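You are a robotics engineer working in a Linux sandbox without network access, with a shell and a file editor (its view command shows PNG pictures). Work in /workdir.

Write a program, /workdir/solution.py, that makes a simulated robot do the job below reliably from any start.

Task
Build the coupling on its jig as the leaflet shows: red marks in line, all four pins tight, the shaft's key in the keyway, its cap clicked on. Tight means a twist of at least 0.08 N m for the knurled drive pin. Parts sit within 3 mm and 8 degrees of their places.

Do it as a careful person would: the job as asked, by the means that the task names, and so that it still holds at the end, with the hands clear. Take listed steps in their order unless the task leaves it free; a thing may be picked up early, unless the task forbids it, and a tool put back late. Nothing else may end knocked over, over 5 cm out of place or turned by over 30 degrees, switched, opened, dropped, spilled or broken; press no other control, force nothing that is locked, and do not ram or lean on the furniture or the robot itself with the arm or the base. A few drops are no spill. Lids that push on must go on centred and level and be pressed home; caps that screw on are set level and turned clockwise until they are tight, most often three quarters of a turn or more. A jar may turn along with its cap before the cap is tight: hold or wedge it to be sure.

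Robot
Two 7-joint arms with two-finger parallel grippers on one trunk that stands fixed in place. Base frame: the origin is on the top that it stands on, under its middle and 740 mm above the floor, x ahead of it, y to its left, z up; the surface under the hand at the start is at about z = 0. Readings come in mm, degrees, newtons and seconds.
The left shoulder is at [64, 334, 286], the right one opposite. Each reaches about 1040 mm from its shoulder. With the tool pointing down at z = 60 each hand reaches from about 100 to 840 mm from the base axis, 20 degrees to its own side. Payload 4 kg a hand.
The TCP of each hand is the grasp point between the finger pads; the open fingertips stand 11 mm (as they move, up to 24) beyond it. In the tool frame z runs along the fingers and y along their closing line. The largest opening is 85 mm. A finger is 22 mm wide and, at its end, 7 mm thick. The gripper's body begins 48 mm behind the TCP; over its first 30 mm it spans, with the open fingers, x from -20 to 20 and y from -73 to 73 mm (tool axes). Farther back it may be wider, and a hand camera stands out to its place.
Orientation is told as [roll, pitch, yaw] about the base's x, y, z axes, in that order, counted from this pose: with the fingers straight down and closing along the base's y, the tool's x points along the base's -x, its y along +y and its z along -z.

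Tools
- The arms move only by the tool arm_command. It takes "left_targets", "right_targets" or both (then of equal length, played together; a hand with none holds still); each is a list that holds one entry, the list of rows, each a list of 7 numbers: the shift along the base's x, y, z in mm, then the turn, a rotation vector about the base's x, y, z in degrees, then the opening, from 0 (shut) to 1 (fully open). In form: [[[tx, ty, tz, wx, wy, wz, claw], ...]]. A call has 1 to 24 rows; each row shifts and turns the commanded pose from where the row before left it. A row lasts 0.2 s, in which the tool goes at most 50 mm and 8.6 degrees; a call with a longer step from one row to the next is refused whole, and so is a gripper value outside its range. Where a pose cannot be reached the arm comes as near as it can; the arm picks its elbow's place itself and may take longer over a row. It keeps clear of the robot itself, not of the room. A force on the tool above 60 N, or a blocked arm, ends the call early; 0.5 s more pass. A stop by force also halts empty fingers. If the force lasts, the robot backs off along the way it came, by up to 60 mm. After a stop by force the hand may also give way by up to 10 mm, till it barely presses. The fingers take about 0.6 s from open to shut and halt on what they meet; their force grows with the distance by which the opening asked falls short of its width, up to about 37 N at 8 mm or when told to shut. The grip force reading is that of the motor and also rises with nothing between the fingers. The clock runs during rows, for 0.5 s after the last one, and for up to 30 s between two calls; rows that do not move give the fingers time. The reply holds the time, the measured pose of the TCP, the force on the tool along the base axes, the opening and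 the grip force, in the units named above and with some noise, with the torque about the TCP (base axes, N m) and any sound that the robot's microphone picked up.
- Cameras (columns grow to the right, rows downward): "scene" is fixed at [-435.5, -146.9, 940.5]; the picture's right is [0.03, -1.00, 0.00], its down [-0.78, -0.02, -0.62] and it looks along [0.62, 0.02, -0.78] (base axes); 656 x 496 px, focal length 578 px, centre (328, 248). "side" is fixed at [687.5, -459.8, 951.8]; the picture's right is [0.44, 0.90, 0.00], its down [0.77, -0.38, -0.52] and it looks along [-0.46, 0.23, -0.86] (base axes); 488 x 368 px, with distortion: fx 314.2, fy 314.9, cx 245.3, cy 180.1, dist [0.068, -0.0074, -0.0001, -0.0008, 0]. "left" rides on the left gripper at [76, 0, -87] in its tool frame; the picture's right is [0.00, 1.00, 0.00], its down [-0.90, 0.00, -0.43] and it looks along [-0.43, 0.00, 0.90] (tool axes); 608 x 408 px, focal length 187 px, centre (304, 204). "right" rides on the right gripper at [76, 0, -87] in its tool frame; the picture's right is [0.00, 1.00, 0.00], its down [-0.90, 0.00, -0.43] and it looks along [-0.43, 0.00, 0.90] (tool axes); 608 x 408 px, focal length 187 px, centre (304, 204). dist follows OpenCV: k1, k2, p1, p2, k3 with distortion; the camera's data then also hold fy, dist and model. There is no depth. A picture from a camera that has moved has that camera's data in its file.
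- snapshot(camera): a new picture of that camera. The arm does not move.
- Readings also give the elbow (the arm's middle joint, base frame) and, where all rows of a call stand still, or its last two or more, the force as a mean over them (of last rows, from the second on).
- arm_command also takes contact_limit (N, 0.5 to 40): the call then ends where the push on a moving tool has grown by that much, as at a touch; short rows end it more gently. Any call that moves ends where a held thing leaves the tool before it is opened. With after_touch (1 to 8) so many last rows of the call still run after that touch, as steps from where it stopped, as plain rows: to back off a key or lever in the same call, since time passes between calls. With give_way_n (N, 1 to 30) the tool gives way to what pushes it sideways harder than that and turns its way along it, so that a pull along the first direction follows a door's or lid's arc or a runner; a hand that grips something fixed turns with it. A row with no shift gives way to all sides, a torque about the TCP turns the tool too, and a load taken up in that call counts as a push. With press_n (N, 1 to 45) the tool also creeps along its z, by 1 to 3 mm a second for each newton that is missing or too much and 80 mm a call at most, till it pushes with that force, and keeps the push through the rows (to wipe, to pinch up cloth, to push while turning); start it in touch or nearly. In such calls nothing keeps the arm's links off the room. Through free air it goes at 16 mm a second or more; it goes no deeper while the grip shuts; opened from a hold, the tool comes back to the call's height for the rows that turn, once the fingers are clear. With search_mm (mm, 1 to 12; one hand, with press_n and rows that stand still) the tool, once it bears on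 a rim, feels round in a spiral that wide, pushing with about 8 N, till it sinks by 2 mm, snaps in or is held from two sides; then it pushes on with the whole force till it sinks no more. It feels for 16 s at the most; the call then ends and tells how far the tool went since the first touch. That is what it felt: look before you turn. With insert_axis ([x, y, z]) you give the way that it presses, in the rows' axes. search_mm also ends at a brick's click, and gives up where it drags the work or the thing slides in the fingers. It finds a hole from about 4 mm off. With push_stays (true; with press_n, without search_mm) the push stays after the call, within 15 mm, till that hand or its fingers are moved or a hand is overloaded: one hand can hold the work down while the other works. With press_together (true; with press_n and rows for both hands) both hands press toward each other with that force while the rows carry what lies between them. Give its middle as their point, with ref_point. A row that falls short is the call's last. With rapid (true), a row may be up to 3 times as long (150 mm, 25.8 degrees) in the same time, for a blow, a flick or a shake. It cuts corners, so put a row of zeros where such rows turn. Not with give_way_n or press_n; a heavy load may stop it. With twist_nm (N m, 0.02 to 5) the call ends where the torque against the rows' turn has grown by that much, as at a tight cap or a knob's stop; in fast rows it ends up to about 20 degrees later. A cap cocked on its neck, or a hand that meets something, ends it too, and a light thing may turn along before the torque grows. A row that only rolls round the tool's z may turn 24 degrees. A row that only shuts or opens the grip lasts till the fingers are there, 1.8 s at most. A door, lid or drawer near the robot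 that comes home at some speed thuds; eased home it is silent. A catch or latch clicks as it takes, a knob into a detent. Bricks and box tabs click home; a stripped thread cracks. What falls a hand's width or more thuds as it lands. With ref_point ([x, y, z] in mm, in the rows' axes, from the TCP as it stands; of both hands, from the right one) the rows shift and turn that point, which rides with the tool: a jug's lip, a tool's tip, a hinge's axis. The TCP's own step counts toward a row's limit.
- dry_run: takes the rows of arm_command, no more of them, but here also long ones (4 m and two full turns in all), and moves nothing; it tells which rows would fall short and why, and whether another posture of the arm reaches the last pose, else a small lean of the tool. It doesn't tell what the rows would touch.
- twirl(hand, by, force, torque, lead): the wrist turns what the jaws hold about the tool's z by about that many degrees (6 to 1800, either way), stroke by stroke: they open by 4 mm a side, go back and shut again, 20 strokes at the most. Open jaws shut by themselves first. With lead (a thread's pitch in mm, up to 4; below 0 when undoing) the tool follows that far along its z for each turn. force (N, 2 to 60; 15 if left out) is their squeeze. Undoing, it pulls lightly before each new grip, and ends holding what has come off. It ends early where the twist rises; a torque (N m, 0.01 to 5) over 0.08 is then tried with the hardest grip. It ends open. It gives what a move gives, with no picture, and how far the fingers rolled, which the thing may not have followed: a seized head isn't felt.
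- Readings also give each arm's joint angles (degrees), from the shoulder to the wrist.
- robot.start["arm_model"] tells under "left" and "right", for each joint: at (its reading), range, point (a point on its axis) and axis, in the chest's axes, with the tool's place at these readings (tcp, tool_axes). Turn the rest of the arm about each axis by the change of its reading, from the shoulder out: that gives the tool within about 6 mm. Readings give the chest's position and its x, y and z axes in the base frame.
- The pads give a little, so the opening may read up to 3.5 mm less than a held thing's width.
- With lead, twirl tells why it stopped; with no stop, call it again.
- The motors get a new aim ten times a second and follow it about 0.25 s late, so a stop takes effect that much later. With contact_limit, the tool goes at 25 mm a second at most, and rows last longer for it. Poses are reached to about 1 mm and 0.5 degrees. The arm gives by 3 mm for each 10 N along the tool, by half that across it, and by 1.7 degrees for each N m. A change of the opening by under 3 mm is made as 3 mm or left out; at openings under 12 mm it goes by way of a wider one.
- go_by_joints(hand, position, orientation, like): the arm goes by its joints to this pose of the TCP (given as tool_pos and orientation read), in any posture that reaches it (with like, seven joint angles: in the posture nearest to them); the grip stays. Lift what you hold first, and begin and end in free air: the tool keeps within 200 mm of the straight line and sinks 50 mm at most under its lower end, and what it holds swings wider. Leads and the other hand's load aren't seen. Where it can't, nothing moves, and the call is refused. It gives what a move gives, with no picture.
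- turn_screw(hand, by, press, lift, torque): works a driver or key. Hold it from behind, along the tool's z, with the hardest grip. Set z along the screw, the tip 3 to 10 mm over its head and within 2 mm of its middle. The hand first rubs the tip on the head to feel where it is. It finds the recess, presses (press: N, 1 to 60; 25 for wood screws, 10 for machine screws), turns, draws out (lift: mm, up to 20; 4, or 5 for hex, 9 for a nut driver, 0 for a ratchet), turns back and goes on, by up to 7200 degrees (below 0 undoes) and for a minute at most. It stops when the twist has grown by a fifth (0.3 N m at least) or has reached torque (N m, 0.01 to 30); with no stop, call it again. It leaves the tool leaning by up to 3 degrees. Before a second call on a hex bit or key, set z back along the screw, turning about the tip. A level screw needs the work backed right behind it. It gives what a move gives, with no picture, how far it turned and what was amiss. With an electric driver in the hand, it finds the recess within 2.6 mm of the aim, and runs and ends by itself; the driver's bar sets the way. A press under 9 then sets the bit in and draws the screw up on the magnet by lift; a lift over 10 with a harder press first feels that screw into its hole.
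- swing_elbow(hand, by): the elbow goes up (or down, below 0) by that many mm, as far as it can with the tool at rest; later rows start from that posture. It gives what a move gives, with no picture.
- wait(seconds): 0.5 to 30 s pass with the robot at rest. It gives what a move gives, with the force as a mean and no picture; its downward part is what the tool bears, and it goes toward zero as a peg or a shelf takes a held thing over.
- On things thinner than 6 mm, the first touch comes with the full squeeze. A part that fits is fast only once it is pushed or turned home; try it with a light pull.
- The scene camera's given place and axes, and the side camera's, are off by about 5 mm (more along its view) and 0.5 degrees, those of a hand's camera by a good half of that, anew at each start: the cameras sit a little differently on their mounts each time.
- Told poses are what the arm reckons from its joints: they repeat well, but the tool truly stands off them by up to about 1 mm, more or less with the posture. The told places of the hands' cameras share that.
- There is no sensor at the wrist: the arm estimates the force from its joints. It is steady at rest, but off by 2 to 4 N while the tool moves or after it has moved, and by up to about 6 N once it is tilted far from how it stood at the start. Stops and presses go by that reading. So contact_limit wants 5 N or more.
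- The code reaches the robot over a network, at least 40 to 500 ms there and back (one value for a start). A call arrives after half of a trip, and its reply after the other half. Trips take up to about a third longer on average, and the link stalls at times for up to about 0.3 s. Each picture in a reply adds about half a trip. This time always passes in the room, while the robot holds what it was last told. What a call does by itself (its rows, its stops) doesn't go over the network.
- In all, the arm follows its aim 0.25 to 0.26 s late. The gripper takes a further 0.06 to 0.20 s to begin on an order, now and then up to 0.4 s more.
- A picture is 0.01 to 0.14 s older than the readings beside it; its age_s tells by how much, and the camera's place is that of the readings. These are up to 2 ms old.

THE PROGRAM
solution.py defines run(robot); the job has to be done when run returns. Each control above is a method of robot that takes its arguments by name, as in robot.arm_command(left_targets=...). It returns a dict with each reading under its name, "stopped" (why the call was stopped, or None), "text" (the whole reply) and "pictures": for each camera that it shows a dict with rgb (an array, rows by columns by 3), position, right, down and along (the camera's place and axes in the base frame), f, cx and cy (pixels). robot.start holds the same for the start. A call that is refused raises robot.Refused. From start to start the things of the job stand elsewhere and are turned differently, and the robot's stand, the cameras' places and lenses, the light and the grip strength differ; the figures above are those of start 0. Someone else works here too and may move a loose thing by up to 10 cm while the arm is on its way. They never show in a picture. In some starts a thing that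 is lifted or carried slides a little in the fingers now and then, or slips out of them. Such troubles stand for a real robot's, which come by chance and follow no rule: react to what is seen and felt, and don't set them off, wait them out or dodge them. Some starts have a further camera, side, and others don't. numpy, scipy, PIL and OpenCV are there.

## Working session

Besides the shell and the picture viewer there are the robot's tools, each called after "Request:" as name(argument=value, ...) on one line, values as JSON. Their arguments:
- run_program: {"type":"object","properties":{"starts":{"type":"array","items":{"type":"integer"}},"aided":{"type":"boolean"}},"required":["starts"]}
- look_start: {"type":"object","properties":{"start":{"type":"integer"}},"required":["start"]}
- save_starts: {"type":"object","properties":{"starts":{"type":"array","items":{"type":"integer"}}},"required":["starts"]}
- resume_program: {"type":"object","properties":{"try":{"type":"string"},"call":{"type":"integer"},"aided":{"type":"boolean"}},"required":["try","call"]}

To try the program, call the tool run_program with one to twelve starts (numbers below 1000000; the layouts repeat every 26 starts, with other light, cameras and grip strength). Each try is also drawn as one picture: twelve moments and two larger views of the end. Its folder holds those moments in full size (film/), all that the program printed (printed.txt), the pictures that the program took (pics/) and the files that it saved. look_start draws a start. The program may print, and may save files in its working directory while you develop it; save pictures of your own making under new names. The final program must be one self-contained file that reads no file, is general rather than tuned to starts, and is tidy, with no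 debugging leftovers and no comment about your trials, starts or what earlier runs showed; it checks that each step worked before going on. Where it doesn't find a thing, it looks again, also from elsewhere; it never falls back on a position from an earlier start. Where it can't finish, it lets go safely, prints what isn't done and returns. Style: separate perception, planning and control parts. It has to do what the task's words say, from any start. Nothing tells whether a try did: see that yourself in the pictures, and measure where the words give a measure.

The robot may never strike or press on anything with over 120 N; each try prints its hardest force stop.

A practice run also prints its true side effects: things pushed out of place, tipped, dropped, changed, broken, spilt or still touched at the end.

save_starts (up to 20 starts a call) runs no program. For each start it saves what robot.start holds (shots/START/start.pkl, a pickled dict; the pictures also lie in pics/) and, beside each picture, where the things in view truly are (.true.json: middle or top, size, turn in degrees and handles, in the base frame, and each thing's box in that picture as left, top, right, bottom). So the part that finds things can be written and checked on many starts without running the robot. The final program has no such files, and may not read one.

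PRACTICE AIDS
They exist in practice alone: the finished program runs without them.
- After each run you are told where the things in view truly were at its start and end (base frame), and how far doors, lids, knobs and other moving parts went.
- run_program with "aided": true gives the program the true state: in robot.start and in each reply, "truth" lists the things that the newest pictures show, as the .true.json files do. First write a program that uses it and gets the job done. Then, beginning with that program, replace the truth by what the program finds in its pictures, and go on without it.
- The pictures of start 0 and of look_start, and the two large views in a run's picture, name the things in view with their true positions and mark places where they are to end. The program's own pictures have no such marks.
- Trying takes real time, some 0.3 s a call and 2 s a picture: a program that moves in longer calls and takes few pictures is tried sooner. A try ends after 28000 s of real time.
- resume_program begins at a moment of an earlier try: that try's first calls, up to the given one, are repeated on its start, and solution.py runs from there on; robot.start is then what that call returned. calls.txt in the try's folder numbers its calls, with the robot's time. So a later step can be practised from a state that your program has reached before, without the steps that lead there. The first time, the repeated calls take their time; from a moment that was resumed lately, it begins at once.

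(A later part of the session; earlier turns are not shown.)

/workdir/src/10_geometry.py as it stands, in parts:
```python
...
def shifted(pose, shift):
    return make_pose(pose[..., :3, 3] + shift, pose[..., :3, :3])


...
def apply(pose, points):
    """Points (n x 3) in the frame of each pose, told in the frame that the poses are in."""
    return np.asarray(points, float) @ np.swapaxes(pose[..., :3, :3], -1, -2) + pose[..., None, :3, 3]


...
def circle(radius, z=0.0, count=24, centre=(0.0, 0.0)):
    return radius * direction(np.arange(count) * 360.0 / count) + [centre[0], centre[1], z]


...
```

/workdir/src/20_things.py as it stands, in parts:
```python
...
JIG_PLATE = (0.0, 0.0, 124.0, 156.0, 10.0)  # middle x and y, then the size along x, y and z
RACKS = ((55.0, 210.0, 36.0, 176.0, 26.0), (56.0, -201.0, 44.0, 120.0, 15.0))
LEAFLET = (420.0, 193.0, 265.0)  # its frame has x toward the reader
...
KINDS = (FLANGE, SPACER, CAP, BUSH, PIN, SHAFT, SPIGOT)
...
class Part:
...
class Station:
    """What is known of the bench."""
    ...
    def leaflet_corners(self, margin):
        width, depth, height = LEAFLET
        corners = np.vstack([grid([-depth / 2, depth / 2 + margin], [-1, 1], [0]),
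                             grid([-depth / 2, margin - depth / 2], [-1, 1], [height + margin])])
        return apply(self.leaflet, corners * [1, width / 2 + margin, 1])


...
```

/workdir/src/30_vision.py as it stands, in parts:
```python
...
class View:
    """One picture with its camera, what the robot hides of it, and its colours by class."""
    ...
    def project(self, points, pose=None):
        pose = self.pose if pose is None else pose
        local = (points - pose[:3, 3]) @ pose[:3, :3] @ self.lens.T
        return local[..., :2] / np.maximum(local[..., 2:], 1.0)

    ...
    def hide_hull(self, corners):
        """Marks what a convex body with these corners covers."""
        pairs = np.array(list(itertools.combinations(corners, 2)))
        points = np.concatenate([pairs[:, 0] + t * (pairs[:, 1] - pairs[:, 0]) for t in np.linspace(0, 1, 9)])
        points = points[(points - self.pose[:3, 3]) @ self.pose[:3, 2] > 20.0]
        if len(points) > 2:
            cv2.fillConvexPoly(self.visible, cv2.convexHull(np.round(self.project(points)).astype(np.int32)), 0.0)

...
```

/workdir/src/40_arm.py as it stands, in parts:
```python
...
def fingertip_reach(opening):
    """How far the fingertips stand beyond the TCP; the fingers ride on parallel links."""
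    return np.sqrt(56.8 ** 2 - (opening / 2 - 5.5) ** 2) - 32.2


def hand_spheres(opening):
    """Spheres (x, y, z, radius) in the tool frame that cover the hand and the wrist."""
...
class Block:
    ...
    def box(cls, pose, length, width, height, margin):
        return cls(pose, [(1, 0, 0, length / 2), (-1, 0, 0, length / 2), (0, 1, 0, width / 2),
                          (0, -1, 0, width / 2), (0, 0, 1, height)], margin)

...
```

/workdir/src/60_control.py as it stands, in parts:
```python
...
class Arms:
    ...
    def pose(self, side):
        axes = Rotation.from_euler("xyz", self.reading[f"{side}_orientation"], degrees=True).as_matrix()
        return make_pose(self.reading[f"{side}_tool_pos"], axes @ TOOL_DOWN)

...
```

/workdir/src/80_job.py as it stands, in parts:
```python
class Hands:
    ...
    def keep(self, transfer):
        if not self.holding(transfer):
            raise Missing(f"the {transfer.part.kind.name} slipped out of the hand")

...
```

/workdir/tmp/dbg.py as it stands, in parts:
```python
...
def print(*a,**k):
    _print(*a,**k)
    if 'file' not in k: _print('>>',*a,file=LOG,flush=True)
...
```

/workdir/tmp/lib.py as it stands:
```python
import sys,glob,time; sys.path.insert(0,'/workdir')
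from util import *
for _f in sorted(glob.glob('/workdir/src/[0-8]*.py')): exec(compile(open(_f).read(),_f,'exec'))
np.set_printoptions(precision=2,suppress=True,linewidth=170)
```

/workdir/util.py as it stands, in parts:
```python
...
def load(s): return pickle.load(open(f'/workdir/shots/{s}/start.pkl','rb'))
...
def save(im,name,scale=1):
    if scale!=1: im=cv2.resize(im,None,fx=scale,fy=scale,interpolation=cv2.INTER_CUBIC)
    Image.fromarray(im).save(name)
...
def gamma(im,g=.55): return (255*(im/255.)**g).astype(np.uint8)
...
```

```bash
cd /workdir; for s in 0 1 2 3; do echo == $s; grep -E "TRANSFER|in hand hover|>>|search_mm|left the tool" runs/017_start$s/log.txt | sed -E 's/\[[^]]*\] \[[^]]*\]$//' | cut -c1-200; done; grep -A9 "TRANSFER spacer" runs/017_start2/log.txt | head -24 | cut -c1-220
```

```text
== 0
TRANSFER bush [ 496.  -204.2   12. ] left  0 0 22.0 42.0 1.3 
     in hand hover true-believed [ 0.2  0.1 -0.5] tilt 0 0 yaw 
TRANSFER bush [ 177.8 -278.4   12. ] left  0 0 22.0 42.0 1.7 
     in hand hover true-believed [0.7 0.1 0.5] tilt 1 1 yaw 
   86 238.9 insert arm_c l {'press_n': 9.0, 'insert_axis': [0, 0, -1], 'search_mm': 4.0} [305.3, -189.6, 86.8] [2.6, -5.1, 4.9] 22.0 ['the left tool went since the first touch: [-0.7, 0.7, 0.3]']
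TRANSFER bush [ 473.6 -379.6   12. ] right  0 0 22.0 42.0 2.5 
     in hand hover true-believed [ 0.   0.4 -0.2] tilt 1 1 yaw 
   106 285.7 insert arm_c r {'press_n': 9.0, 'insert_axis': [0, 0, -1], 'search_mm': 4.0} [261.3, -147.2, 86.0] [3.4, 2.5, -1.0] 21.5 ['the right tool went since the first touch: [0.7, 0.0, 0.1]', 'st
TRANSFER bush [  99.7 -236.    12. ] left  -12 -12 22.0 42.0 3.5 
     in hand hover true-believed [ 0.6  0.  -0.1] tilt 0 0 yaw 
TRANSFER spigot [  11.6 -179.9   17. ] left  0 0 20.0 40.0 1.1 
     in hand hover true-believed [-0.2 -0.1  0.1] tilt 0 0 yaw 
TRANSFER spacer [241.1 -34.2   5. ] left  0 0 42.0 62.0 2.3 
     in hand hover true-believed [ 0.1 -0.3  0.1] tilt 0 0 yaw 
TRANSFER flange [ -5.  193.1  15. ] right  0 0 41.0 61.0 2.0 
     in hand hover true-believed [-0.3  0.7  0.4] tilt 0 0 yaw -1
TRANSFER pin [ 530.2 -482.5    8.5] right  45 -45 17.0 37.0 2.6 
   196 477.8 <genexpr> go_by r  [492.7, -442.1, 111.3] [1.6, -1.7, -2.0] 0.0 ['stopped (right hand): the held thing left the tool; the commanded pose is now the measured']
>> put in pin 1: the pin slipped out of the hand
TRANSFER pin [ 436.5 -158.9    8.5] right  45 -45 17.0 37.0 3.1 
     in hand hover true-believed [1.7 0.1 0.4] tilt 0 0 yaw 
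TRANSFER pin [ 357.  -299.7    8.5] right  45 -45 17.0 37.0 2.8 
     in hand hover true-believed [-0.5 -0.7 -0.5] tilt 1 0 yaw 
TRANSFER pin [ 494.5 -354.7    8.5] right  22 -68 17.0 37.0 3.5 
     in hand hover true-believed [ 0.1  0.3 -0.3] tilt 1 0 yaw 
TRANSFER pin [ 190.9 -140.9   13.1] right  -27 72 17.0 29.0 5.4 
TRANSFER pin [ 187.1 -146.4   13.4] right  -27 72 17.0 29.0 5.1 
   287 711.6 move arm_c r  [191.1, -116.3, 98.7] [2.9, 2.4, -1.0] 0.0 ['stopped in row 6 (right hand): the held thing left the tool; the commanded pose is now the']
>> put in pin 4: the pin slipped out of the hand
TRANSFER pin [ 138.6 -150.1    8.5] left stage 0 0 60.0 80.0 4.5 
     in hand hover true-believed [ 0.2 -0.   0.4] tilt 90 90 yaw 
TRANSFER pin [317.7 -77.9   8.5] left  22 -68 17.0 37.0 3.9 
     in hand hover true-believed [-0.3  0.2 -0.3] tilt 0 0 yaw 
TRANSFER shaft [179.1 -45.9  38. ] left  0 0 20.0 40.0 0.4 
     in hand hover true-believed [ 1.8  0.5 -0.6] tilt 0 0 yaw -1
TRANSFER cap [181.7  46.4   9. ] left  0 0 25.0 45.0 1.8 
     in hand hover true-believed [-0.5 -0.3 -1.9] tilt 0 0 yaw 
>> The coupling is built.
== 1
TRANSFER bush [ 383.3 -170.    12. ] right  0 0 22.0 42.0 1.5 
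     in hand hover true-believed [-0.9 -0.4  0.6] tilt 0 0 yaw 
TRANSFER bush [259.2 -73.3  12. ] right  0 0 22.0 42.0 1.4 
     in hand hover true-believed [-0.8 -0.2  0.8] tilt 0 1 yaw 
TRANSFER bush [184.4 193.8  12. ] right  0 0 22.0 42.0 1.5 
     in hand hover true-believed [-1.3 -0.2  0.1] tilt 0 0 yaw 
   100 242.1 insert arm_c r {'press_n': 9.0, 'insert_axis': [0, 0, -1], 'search_mm': 4.0} [228.7, 110.3, 86.3] [1.2, -0.1, 1.2] 22.0 ['the right tool went since the first touch: [-0.9, -0.8, 0.4]', 's
TRANSFER bush [ 90.1 -69.2  12. ] left  12 12 22.0 42.0 4.8 
     in hand hover true-believed [ 0.3 -0.2  0.2] tilt 0 0 yaw 
TRANSFER spigot [151.7 -27.   17. ] left stage 38 38 20.0 40.0 7.8 
     in hand hover true-believed [-1.2 -0.3 -0.8] tilt 0 0 yaw 
TRANSFER spigot [339.5 -79.9  17. ] left  0 0 20.0 40.0 1.5 
     in hand hover true-believed [-1.2  0.7  0.1] tilt 0 0 yaw 
TRANSFER spacer [249.3 284.8   5. ] right  0 0 42.0 62.0 3.1 
     in hand hover true-believed [1.6 0.4 0.2] tilt 0 0 yaw 
TRANSFER flange [209.4 498.8  15. ] left  12 12 41.0 61.0 3.2 
     in hand hover true-believed [0.3 0.3 0.2] tilt 0 0 yaw 0
TRANSFER pin [369.8  66.7   8.5] left  45 -45 17.0 37.0 3.0 
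     in hand hover true-believed [-1.3  0.1 -1.3] tilt 1 0 yaw 
TRANSFER pin [ 218.3 -250.2    8.5] right  45 -45 17.0 37.0 3.3 
     in hand hover true-believed [ 0.8 -0.1 -1.4] tilt 0 0 yaw 
TRANSFER pin [ -46.6 -113.3    8.5] left stage -15 -15 60.0 80.0 5.2 
     in hand hover true-believed [ 1.  -0.1 -0.6] tilt 89 90 yaw 
TRANSFER pin [339.  -80.6   8.3] right  22 -68 17.0 37.0 3.9 
     in hand hover true-believed [ 0.   0.6 -0.8] tilt 1 0 yaw 
TRANSFER pin [295.2  89.1   8.5] right stage 0 0 12.0 32.0 5.5 
     in hand hover true-believed [-1.4  0.6  0. ] tilt 90 90 yaw 
TRANSFER pin [338.7 -80.2   8.7] left  23 -68 17.0 37.0 4.2 
     in hand hover true-believed [-1.2 -0.1 -1.1] tilt 0 0 yaw 
   318 762.5 insert arm_c l {'press_n': 9.0, 'insert_axis': [0, 0, -1], 'search_mm': 4.0} [179.6, 129.7, 104.8] [0.5, 4.6, 6.8] 17.2 ['the left tool went since the first touch: [-0.5, 1.7, -2.8]']
TRANSFER shaft [332.7 225.6  38. ] right  0 0 20.0 40.0 0.4 
     in hand hover true-believed [ 0.3 -1.  -0.1] tilt 1 0 yaw 5
   401 1326.5 insert arm_c r {'press_n': 9.0, 'insert_axis': [0, 0, -1], 'search_mm': 4.0} [198.5, 80.9, 152.8] [0.1, -4.5, 8.2] 19.6 ['the right tool went since the first touch: [0.1, -0.2, -4.7]']
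TRANSFER cap [ 99. 166.   9.] right  0 0 25.0 45.0 1.4 
     in hand hover true-believed [-0.9  1.1  0.1] tilt 0 0 yaw 
>> The coupling is built.
== 2
TRANSFER bush [303.4  46.6  12. ] right  0 0 22.0 42.0 1.3 
     in hand hover true-believed [ 0.6 -0.8 -0.4] tilt 0 0 yaw 
TRANSFER bush [ 284.6 -147.4   12. ] right  0 0 22.0 42.0 1.7 
     in hand hover true-believed [ 0.6 -0.5 -0.1] tilt 1 1 yaw 
TRANSFER bush [ 181.5 -194.3   12. ] left  0 0 22.0 42.0 2.9 
     in hand hover true-believed [0.1 0.3 0.2] tilt 0 0 yaw 
TRANSFER bush [41.4 83.4 12. ] right  12 12 22.0 42.0 4.7 
     in hand hover true-believed [ 1.2 -0.6  0.4] tilt 0 0 yaw 
TRANSFER spigot [ 86.  245.2  17. ] right stage -24 -24 20.0 40.0 4.2 
     in hand hover true-believed [ 1.4 -0.3  0.2] tilt 1 0 yaw 
TRANSFER spigot [320.4 -69.9  17.5] right  0 0 20.0 40.0 1.2 
     in hand hover true-believed [-0.  -0.3  0.3] tilt 1 1 yaw 
TRANSFER spacer [209.5 268.4   5. ] right  0 0 42.0 62.0 2.2 
>> put on the spacer: the hand did not get hold of the spacer
TRANSFER spacer [209.8 269.1   5. ] right  0 0 42.0 62.0 2.1 
>> put on the spacer: the hand did not get hold of the spacer
TRANSFER spacer [209.8 269.2   5. ] right  0 0 42.0 62.0 2.1 
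>> put on the spacer: the hand did not get hold of the spacer
TRANSFER spacer [209.8 268.7   5. ] right  0 0 42.0 62.0 2.1 
>> put on the spacer: the hand did not get hold of the spacer
>> Not done: put on the spacer, put on the flange, put in pin 1, put in pin 2, put in pin 3, put in pin 4, tighten pin 1, tighten pin 2, tighten pin 3, tighten pin 4, put in the shaft, click on the ca
== 3
TRANSFER bush [ 462.2 -222.6   12. ] left  0 0 22.0 42.0 1.8 
     in hand hover true-believed [-1.7 -0.1  1. ] tilt 1 1 yaw 
   68 178.3 insert arm_c l {'press_n': 9.0, 'insert_axis': [0, 0, -1], 'search_mm': 4.0} [332.5, -304.9, 86.8] [-1.8, 0.2, -1.0] 21.8 ['the left tool went since the first touch: [-0.3, 0.8, 0.5]', 'st
TRANSFER bush [ 509.1 -378.    12. ] right  0 0 22.0 42.0 2.3 
     in hand hover true-believed [-0.9 -0.  -0.3] tilt 1 1 yaw 
   87 223.5 insert arm_c r {'press_n': 9.0, 'insert_axis': [0, 0, -1], 'search_mm': 4.0} [374.7, -261.8, 86.2] [1.4, 0.5, 0.5] 21.1 ['the right tool went since the first touch: [-1.0, 0.2, 0.3]', 'sto
TRANSFER bush [ 509.7 -310.    12. ] right  0 0 22.0 42.0 1.4 
     in hand hover true-believed [-0.8  0.1  0.1] tilt 1 0 yaw 
TRANSFER bush [ 519.6 -250.7   12. ] right  0 0 22.0 42.0 1.9 
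     in hand hover true-believed [-0.3  0.9  0.3] tilt 0 0 yaw 
   121 279.3 insert arm_c r {'press_n': 9.0, 'insert_axis': [0, 0, -1], 'search_mm': 4.0} [287.4, -261.6, 86.2] [-0.4, 1.0, 1.8] 22.1 ['the right tool went since the first touch: [-0.5, 0.5, 0.2]', 's
TRANSFER spigot [ 169.5 -357.7   17. ] left  -12 -12 20.0 40.0 3.1 
     in hand hover true-believed [ 0.8  0.5 -0. ] tilt 0 0 yaw 
TRANSFER spacer [ 377.1 -141.1    5. ] left  0 0 42.0 62.0 2.2 
     in hand hover true-believed [-0.3  0.7 -0.1] tilt 0 0 yaw 
TRANSFER flange [227.5  83.4  15. ] left  0 0 41.0 61.0 1.0 
   171 380.8 <genexpr> go_by l  [232.7, 53.1, 117.8] [-0.6, -1.1, -1.3] 0.0 ['stopped (left hand): the held thing left the tool; the commanded pose is now the measured ']
>> put on the flange: the flange slipped out of the hand
TRANSFER flange [230.6  67.3  15. ] left  0 0 41.0 61.0 1.0 
     in hand hover true-believed [ 0.1 -0.5 -0.1] tilt 0 0 yaw 0
   208 482.4 insert arm_c l {'press_n': 9.0, 'insert_axis': [0, 0, -1], 'search_mm': 4.0} [331.2, -259.2, 109.8] [-2.0, -9.7, 1.4] 41.5 ['the left tool went since the first touch: [-0.7, 2.8, 0.2]']
TRANSFER pin [ 554.  -576.8    8.5] right  35 -55 17.0 37.0 3.1 
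     in hand hover true-believed [ 0.4 -0.4 -0.6] tilt 1 0 yaw 
TRANSFER pin [ 388.5 -514.6    8.5] right  -18 72 17.0 37.0 4.8 
   238 555.6 move arm_c r  [370.2, -499.0, 86.0] [0.6, 0.2, -0.1] 0.0 ['stopped in row 4 (right hand): the held thing left the tool; the commanded pose is now the']
>> put in pin 2: the pin slipped out of the hand
TRANSFER pin [ 393.8 -504.2    8.5] left  35 -55 17.0 37.0 2.9 
     in hand hover true-believed [ 0.1  0.5 -1.9] tilt 1 0 yaw 
   278 652.8 insert arm_c l {'press_n': 9.0, 'insert_axis': [0, 0, -1], 'search_mm': 4.0} [386.4, -242.6, 112.9] [0.0, 1.0, 8.8] 17.3 ['the left tool went since the first touch: [-1.1, 2.4, -1.9]']
TRANSFER pin [ 167.9 -248.6    8.5] left stage 0 0 17.0 37.0 3.6 
     in hand hover true-believed [ 0.8  0.2 -0.6] tilt 89 90 yaw 
TRANSFER pin [276.8  -7.9   8.1] right  45 -45 17.0 37.0 3.4 
TRANSFER pin [281.2  -7.1   8.5] right  45 -45 17.0 37.0 2.5 
     in hand hover true-believed [2.  0.8 0.1] tilt 1 0 yaw 
   319 755.1 insert arm_c r {'press_n': 9.0, 'insert_axis': [0, 0, -1], 'search_mm': 4.0} [327.3, -198.7, 112.8] [3.4, 6.7, 8.7] 17.3 ['the right tool went since the first touch: [1.1, 0.2, -1.3]']
TRANSFER pin [ 415.4 -355.1    8.5] right stage 0 0 60.0 80.0 3.4 
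     in hand hover true-believed [ 2.   0.4 -0. ] tilt 90 90 yaw 
TRANSFER pin [276.5  -8.1   8.7] left  22 -68 17.0 37.0 3.8 
     in hand hover true-believed [-0.2 -0.1 -0. ] tilt 1 1 yaw 
TRANSFER shaft [ 250.3 -142.2   38. ] left  0 0 20.0 40.0 0.3 
     in hand hover true-believed [0.6 1.3 0.9] tilt 0 0 yaw 3
   432 1380.7 insert arm_c l {'press_n': 9.0, 'insert_axis': [0, 0, -1], 'search_mm': 4.0} [332.7, -261.6, 155.3] [-2.3, -1.9, -2.7] 20.1 ['the left tool went since the first touch: [0.5, -0.4, -12.0]
TRANSFER cap [  67.7 -207.     9. ] left  -12 -12 25.0 45.0 3.2 
     in hand hover true-believed [ 1.  -0.2 -0.2] tilt 0 0 yaw 
>> The coupling is built.
TRANSFER spacer [209.5 268.4   5. ] right  0 0 42.0 62.0 2.2 [75.9 53.2  0.  63.9  0.  62.8 -8.4] [72.9 32.5  0.  93.4  0.  54.1  9.8]
   182 446.7 set_opening arm_c r  [199.2, 128.8, 139.2] [1.0, -0.5, -0.4] 62.0 
   183 449.1 <genexpr> go_by r  [209.1, 268.7, 83.8] [2.3, -2.1, 1.2] 62.0 
   184 look right confirm
   185 451.1 move arm_c r  [210.4, 268.5, 55.4] [-0.1, -1.0, -0.3] 62.0 
   186 452.5 move arm_c r  [209.2, 269.4, 54.2] [1.9, -2.0, 0.0] 62.0 
   187 455.1 move arm_c r {'contact_limit': 7.0} [210.1, 268.6, 30.0] [0.7, -1.7, 0.1] 62.0 ['stopped in row 8 (right hand): the force on the tool changed by as much as was asked; the ']
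   188 456.8 move arm_c r  [209.8, 270.2, 84.6] [2.2, -1.9, -0.5] 62.0 
>> put on the spacer: the hand did not get hold of the spacer
TRANSFER spacer [209.8 269.1   5. ] right  0 0 42.0 62.0 2.1 [75.8 53.3  0.  63.7  0.  63.  -8.3] [72.9 32.5  0.  93.4  0.  54.1  9.8]
   189 458.8 set_opening arm_c r  [209.9, 270.0, 84.3] [2.1, -1.9, -0.9] 62.0 
   190 459.8 <genexpr> go_by r  [209.5, 268.5, 83.6] [1.4, -1.0, -0.8] 62.0 
   191 look right confirm
   192 461.8 move arm_c r  [209.7, 269.5, 55.4] [0.2, -0.1, 0.3] 62.0 
   193 463.3 move arm_c r  [209.8, 269.6, 54.1] [1.2, -1.2, -1.2] 62.0 
   194 465.8 move arm_c r {'contact_limit': 7.0} [210.7, 268.8, 30.1] [0.1, -1.4, 1.1] 62.0 ['stopped in row 8 (right hand): the force on the tool changed by as much as was asked; the ']
   195 467.6 move arm_c r  [209.4, 269.6, 84.5] [1.6, -1.4, -1.3] 62.0 
>> put on the spacer: the hand did not get hold of the spacer
TRANSFER spacer [209.8 269.2   5. ] right  0 0 42.0 62.0 2.1 [75.9 53.4  0.  63.7  0.  63.  -8.4] [72.9 32.5  0.  93.4  0.  54.1  9.8]
   196 469.6 set_opening arm_c r  [209.4, 269.5, 84.3] [1.5, -1.4, -1.4] 62.0 
   197 470.6 <genexpr> go_by r  [209.4, 269.5, 84.2] [1.6, -1.3, -1.4] 62.0 
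   198 look right confirm
   199 472.7 move arm_c r  [210.1, 268.4, 54.4] [-0.7, -2.0, -1.1] 62.0 
   200 475.1 move arm_c r {'contact_limit': 7.0} [210.9, 268.4, 30.1] [2.4, -1.7, 0.6] 62.0 ['stopped in row 8 (right hand): the force on the tool changed by as much as was asked; the ']
```

View /workdir/runs/017_start3/film.png

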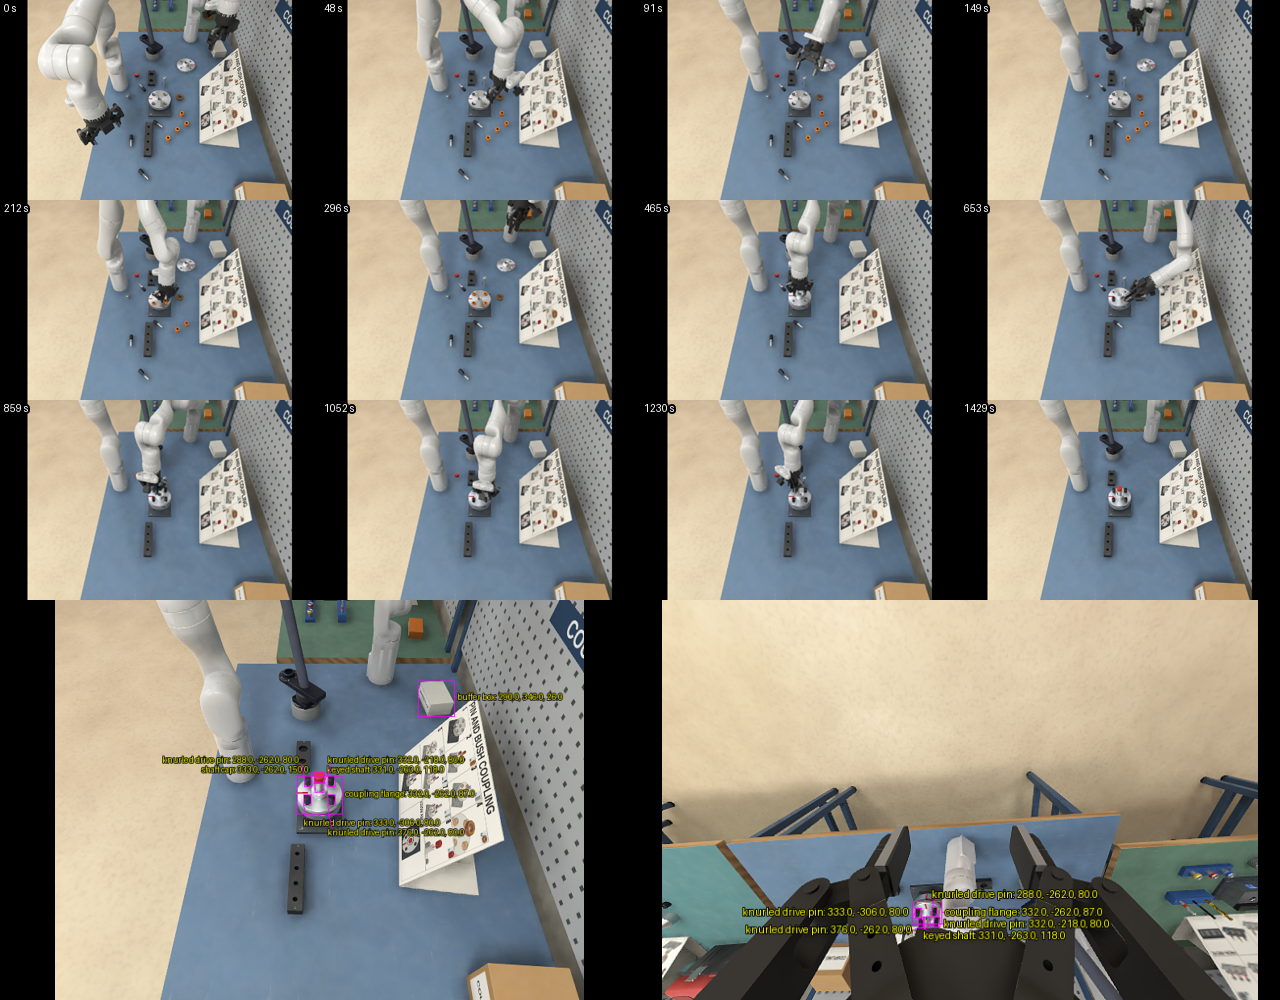

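```bash
cd /workdir && cat >> tmp/fake.py <<'EOF'
KN={k.name:k for k in KINDS}
def kept(run):
    out=[]
    for d in pickle.load(open(f'/workdir/runs/{run}/keep.pkl','rb')):
        d['pic']['rgb']=cv2.imdecode(np.frombuffer(d['pic']['rgb'],np.uint8),1);out.append(d)
    return out
def view_of(d):
    v=View(d['cam'],d['pic'],d['sph'].astype(float))
    if d['fix'] is not None: v.pose=v.told@d['fix']
    st=Station(d['jig'],d['leaflet'],d['wall'],[Part(KN[n],p,f) for n,p,f in d['parts']])
    if st.leaflet is not None: v.hide_hull(st.leaflet_corners(6.))
    return v,st
def draw(im,v,P,col=(0,255,0),sc=1,closed=True):
    cv2.polylines(im,[np.round(((v.project(np.array(P,float))+.5)*sc-.5)*8).astype(np.int32)],closed,col,1,cv2.LINE_AA,3)
EOF
cat > tmp/t14.py <<'EOF'
exec(open('/workdir/tmp/fake.py').read())
K=kept('017_start2');d=[d for d in K if d['n']==184][0];v,st=view_of(d)
im=cv2.resize(gamma(d['pic']['rgb'],.7),None,fx=2,fy=2,interpolation=cv2.INTER_CUBIC)
for x,y,a,b,h in (JIG_PLATE,*RACKS): draw(im,v,apply(st.jig,[(x+i*a/2,y+j*b/2,h) for i,j in((1,1),(1,-1),(-1,-1),(-1,1))]),sc=2)
G=shifted(d['tool'],(0,0,30-d['tool'][2,3]));H=hand_spheres(62);P=apply(G,H[:,:3])
for p,r in zip(P,H[:,3]):
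    if p[2]-r<90: draw(im,v,circle(r,p[2],12,p[:2]),(255,0,255),2)
print(d['tool']);save(im,'/workdir/tmp/a.png')
EOF
python3 tmp/t14.py
```

```text
[[  0.38   0.93  -0.   209.1 ]
 [  0.93  -0.38   0.   268.7 ]
 [  0.    -0.    -1.    83.8 ]
 [  0.     0.     0.     1.  ]]
```

View /workdir/tmp/a.png

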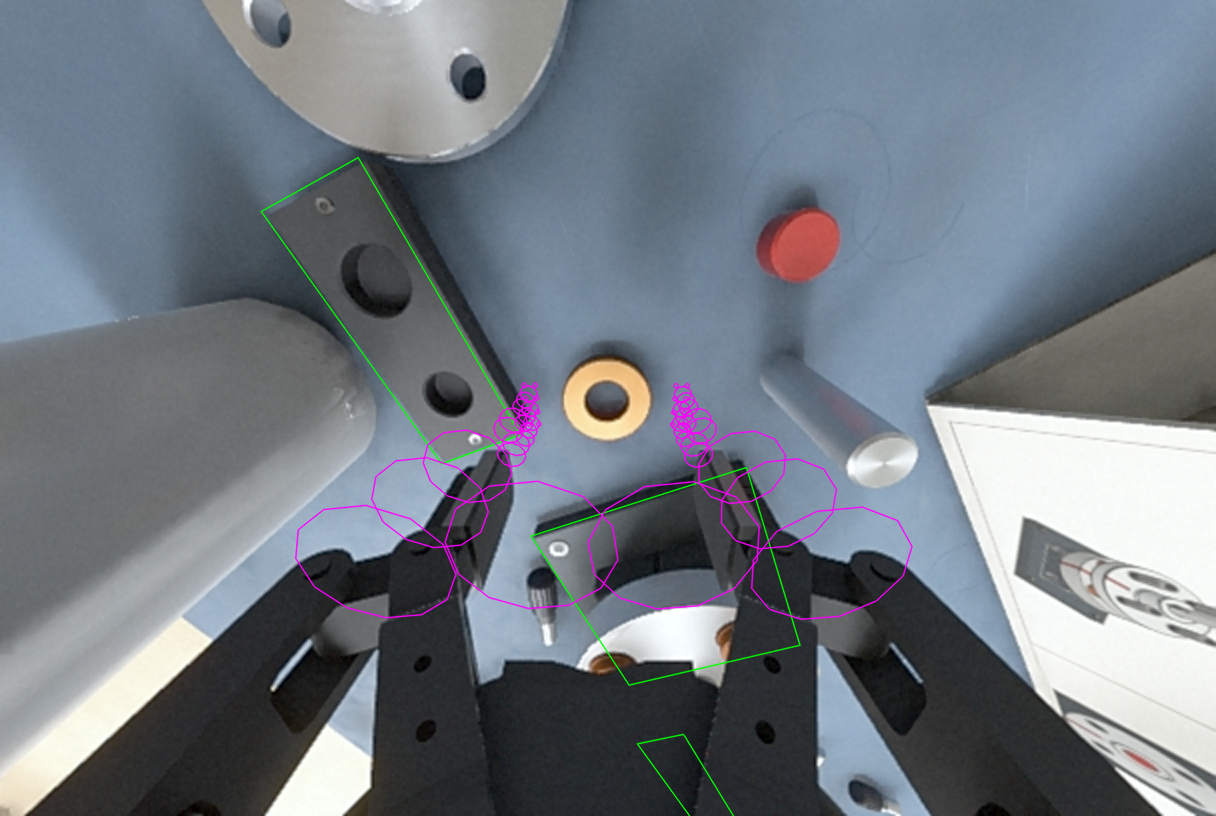

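```bash
cd /workdir && cat > tmp/t14.py <<'EOF'
exec(open('/workdir/tmp/fake.py').read())
K=kept('017_start2');d=[d for d in K if d['n']==184][0];v,st=view_of(d);S=5
im=cv2.resize(gamma(d['pic']['rgb'],.5),None,fx=S,fy=S,interpolation=cv2.INTER_CUBIC)
for x,y,a,b,h in (JIG_PLATE,*RACKS):
  for z,c in((h,(0,255,0)),(0,(255,255,0))): draw(im,v,apply(st.jig,[(x+i*a/2,y+j*b/2,z) for i,j in((1,1),(1,-1),(-1,-1),(-1,1))]),c,sc=S)
G=shifted(d['tool'],(0,0,30-d['tool'][2,3]));t=fingertip_reach(62)
for s in(-1,1):
  for T in(G,d['tool']):
    for b in (0,37): draw(im,v,apply(T,[(-11,s*31,t-b),(11,s*31,t-b),(11,s*38,t-b),(-11,s*38,t-b)]),(255,0,255),S)
save(im[60*S:310*S,120*S:410*S],'/workdir/tmp/a.png');print(st.jig)
EOF
python3 tmp/t14.py
```

```text
[[ -1.     0.     0.   200.41]
 [ -0.    -1.     0.   129.91]
 [  0.     0.     1.     0.  ]
 [  0.     0.     0.     1.  ]]
```

View /workdir/tmp/a.png

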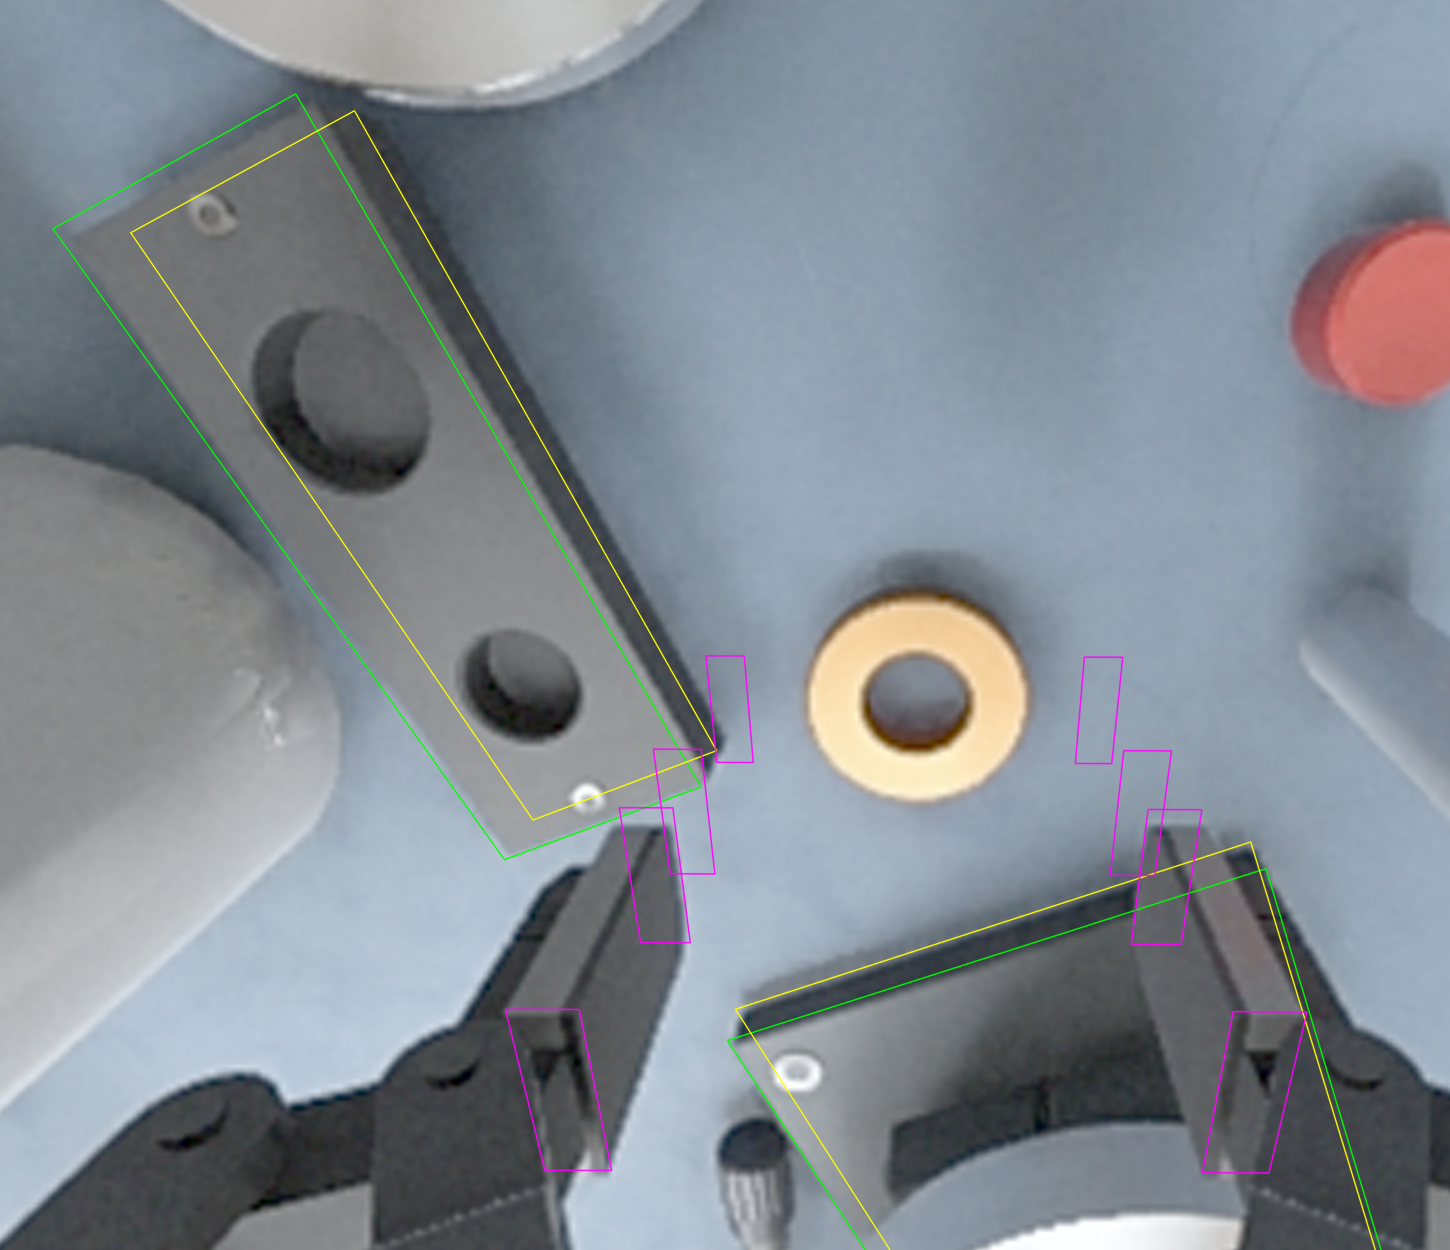

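```bash
cd /workdir && sed -i 's/(56.0, -201.0, 44.0, 120.0, 15.0)/(55.0, -200.0, 46.0, 120.0, 14.0)/' src/20_things.py && cat > tmp/t14.py <<'EOF'
exec(open('/workdir/tmp/fake.py').read())
tiles=[]
for run,box in(('017_start3',RACKS[0]),('017_start0',RACKS[0]),('017_start1',RACKS[0]),('017_start1',RACKS[1]),('017_start3',RACKS[1]),('017_start2',RACKS[1])):
    K=[d for d in kept(run) if d['by']=='confirm'];c=apply(K[0]['jig'],[(box[0],box[1],10)])[0]
    def q(d):
        v,_=view_of(d);u=v.project(c[None])[0];return np.linalg.norm(v.pose[:3,3]-c)+2*max(0,u[1]-220)+2*max(0,70-u[1])
    d=min(K,key=q);v,st=view_of(d);S=2.4
    im=cv2.resize(gamma(d['pic']['rgb'],.45),None,fx=S,fy=S,interpolation=cv2.INTER_CUBIC)
    for x,y,a,b,h in (JIG_PLATE,*RACKS):
      for z,col in((h,(0,255,0)),(0,(255,255,0))): draw(im,v,apply(st.jig,[(x+i*a/2,y+j*b/2,z) for i,j in((1,1),(1,-1),(-1,-1),(-1,1))]),col,sc=S)
    u=(v.project(c[None])[0]*S).astype(int);im=np.pad(im,((400,400),(400,400),(0,0)));tiles.append(im[u[1]+140:u[1]+660,u[0]+140:u[0]+660])
save(np.vstack([np.hstack(tiles[:3]),np.hstack(tiles[3:])]),'/workdir/tmp/a.png')
EOF
python3 tmp/t14.py
```

```text
(no output)
```

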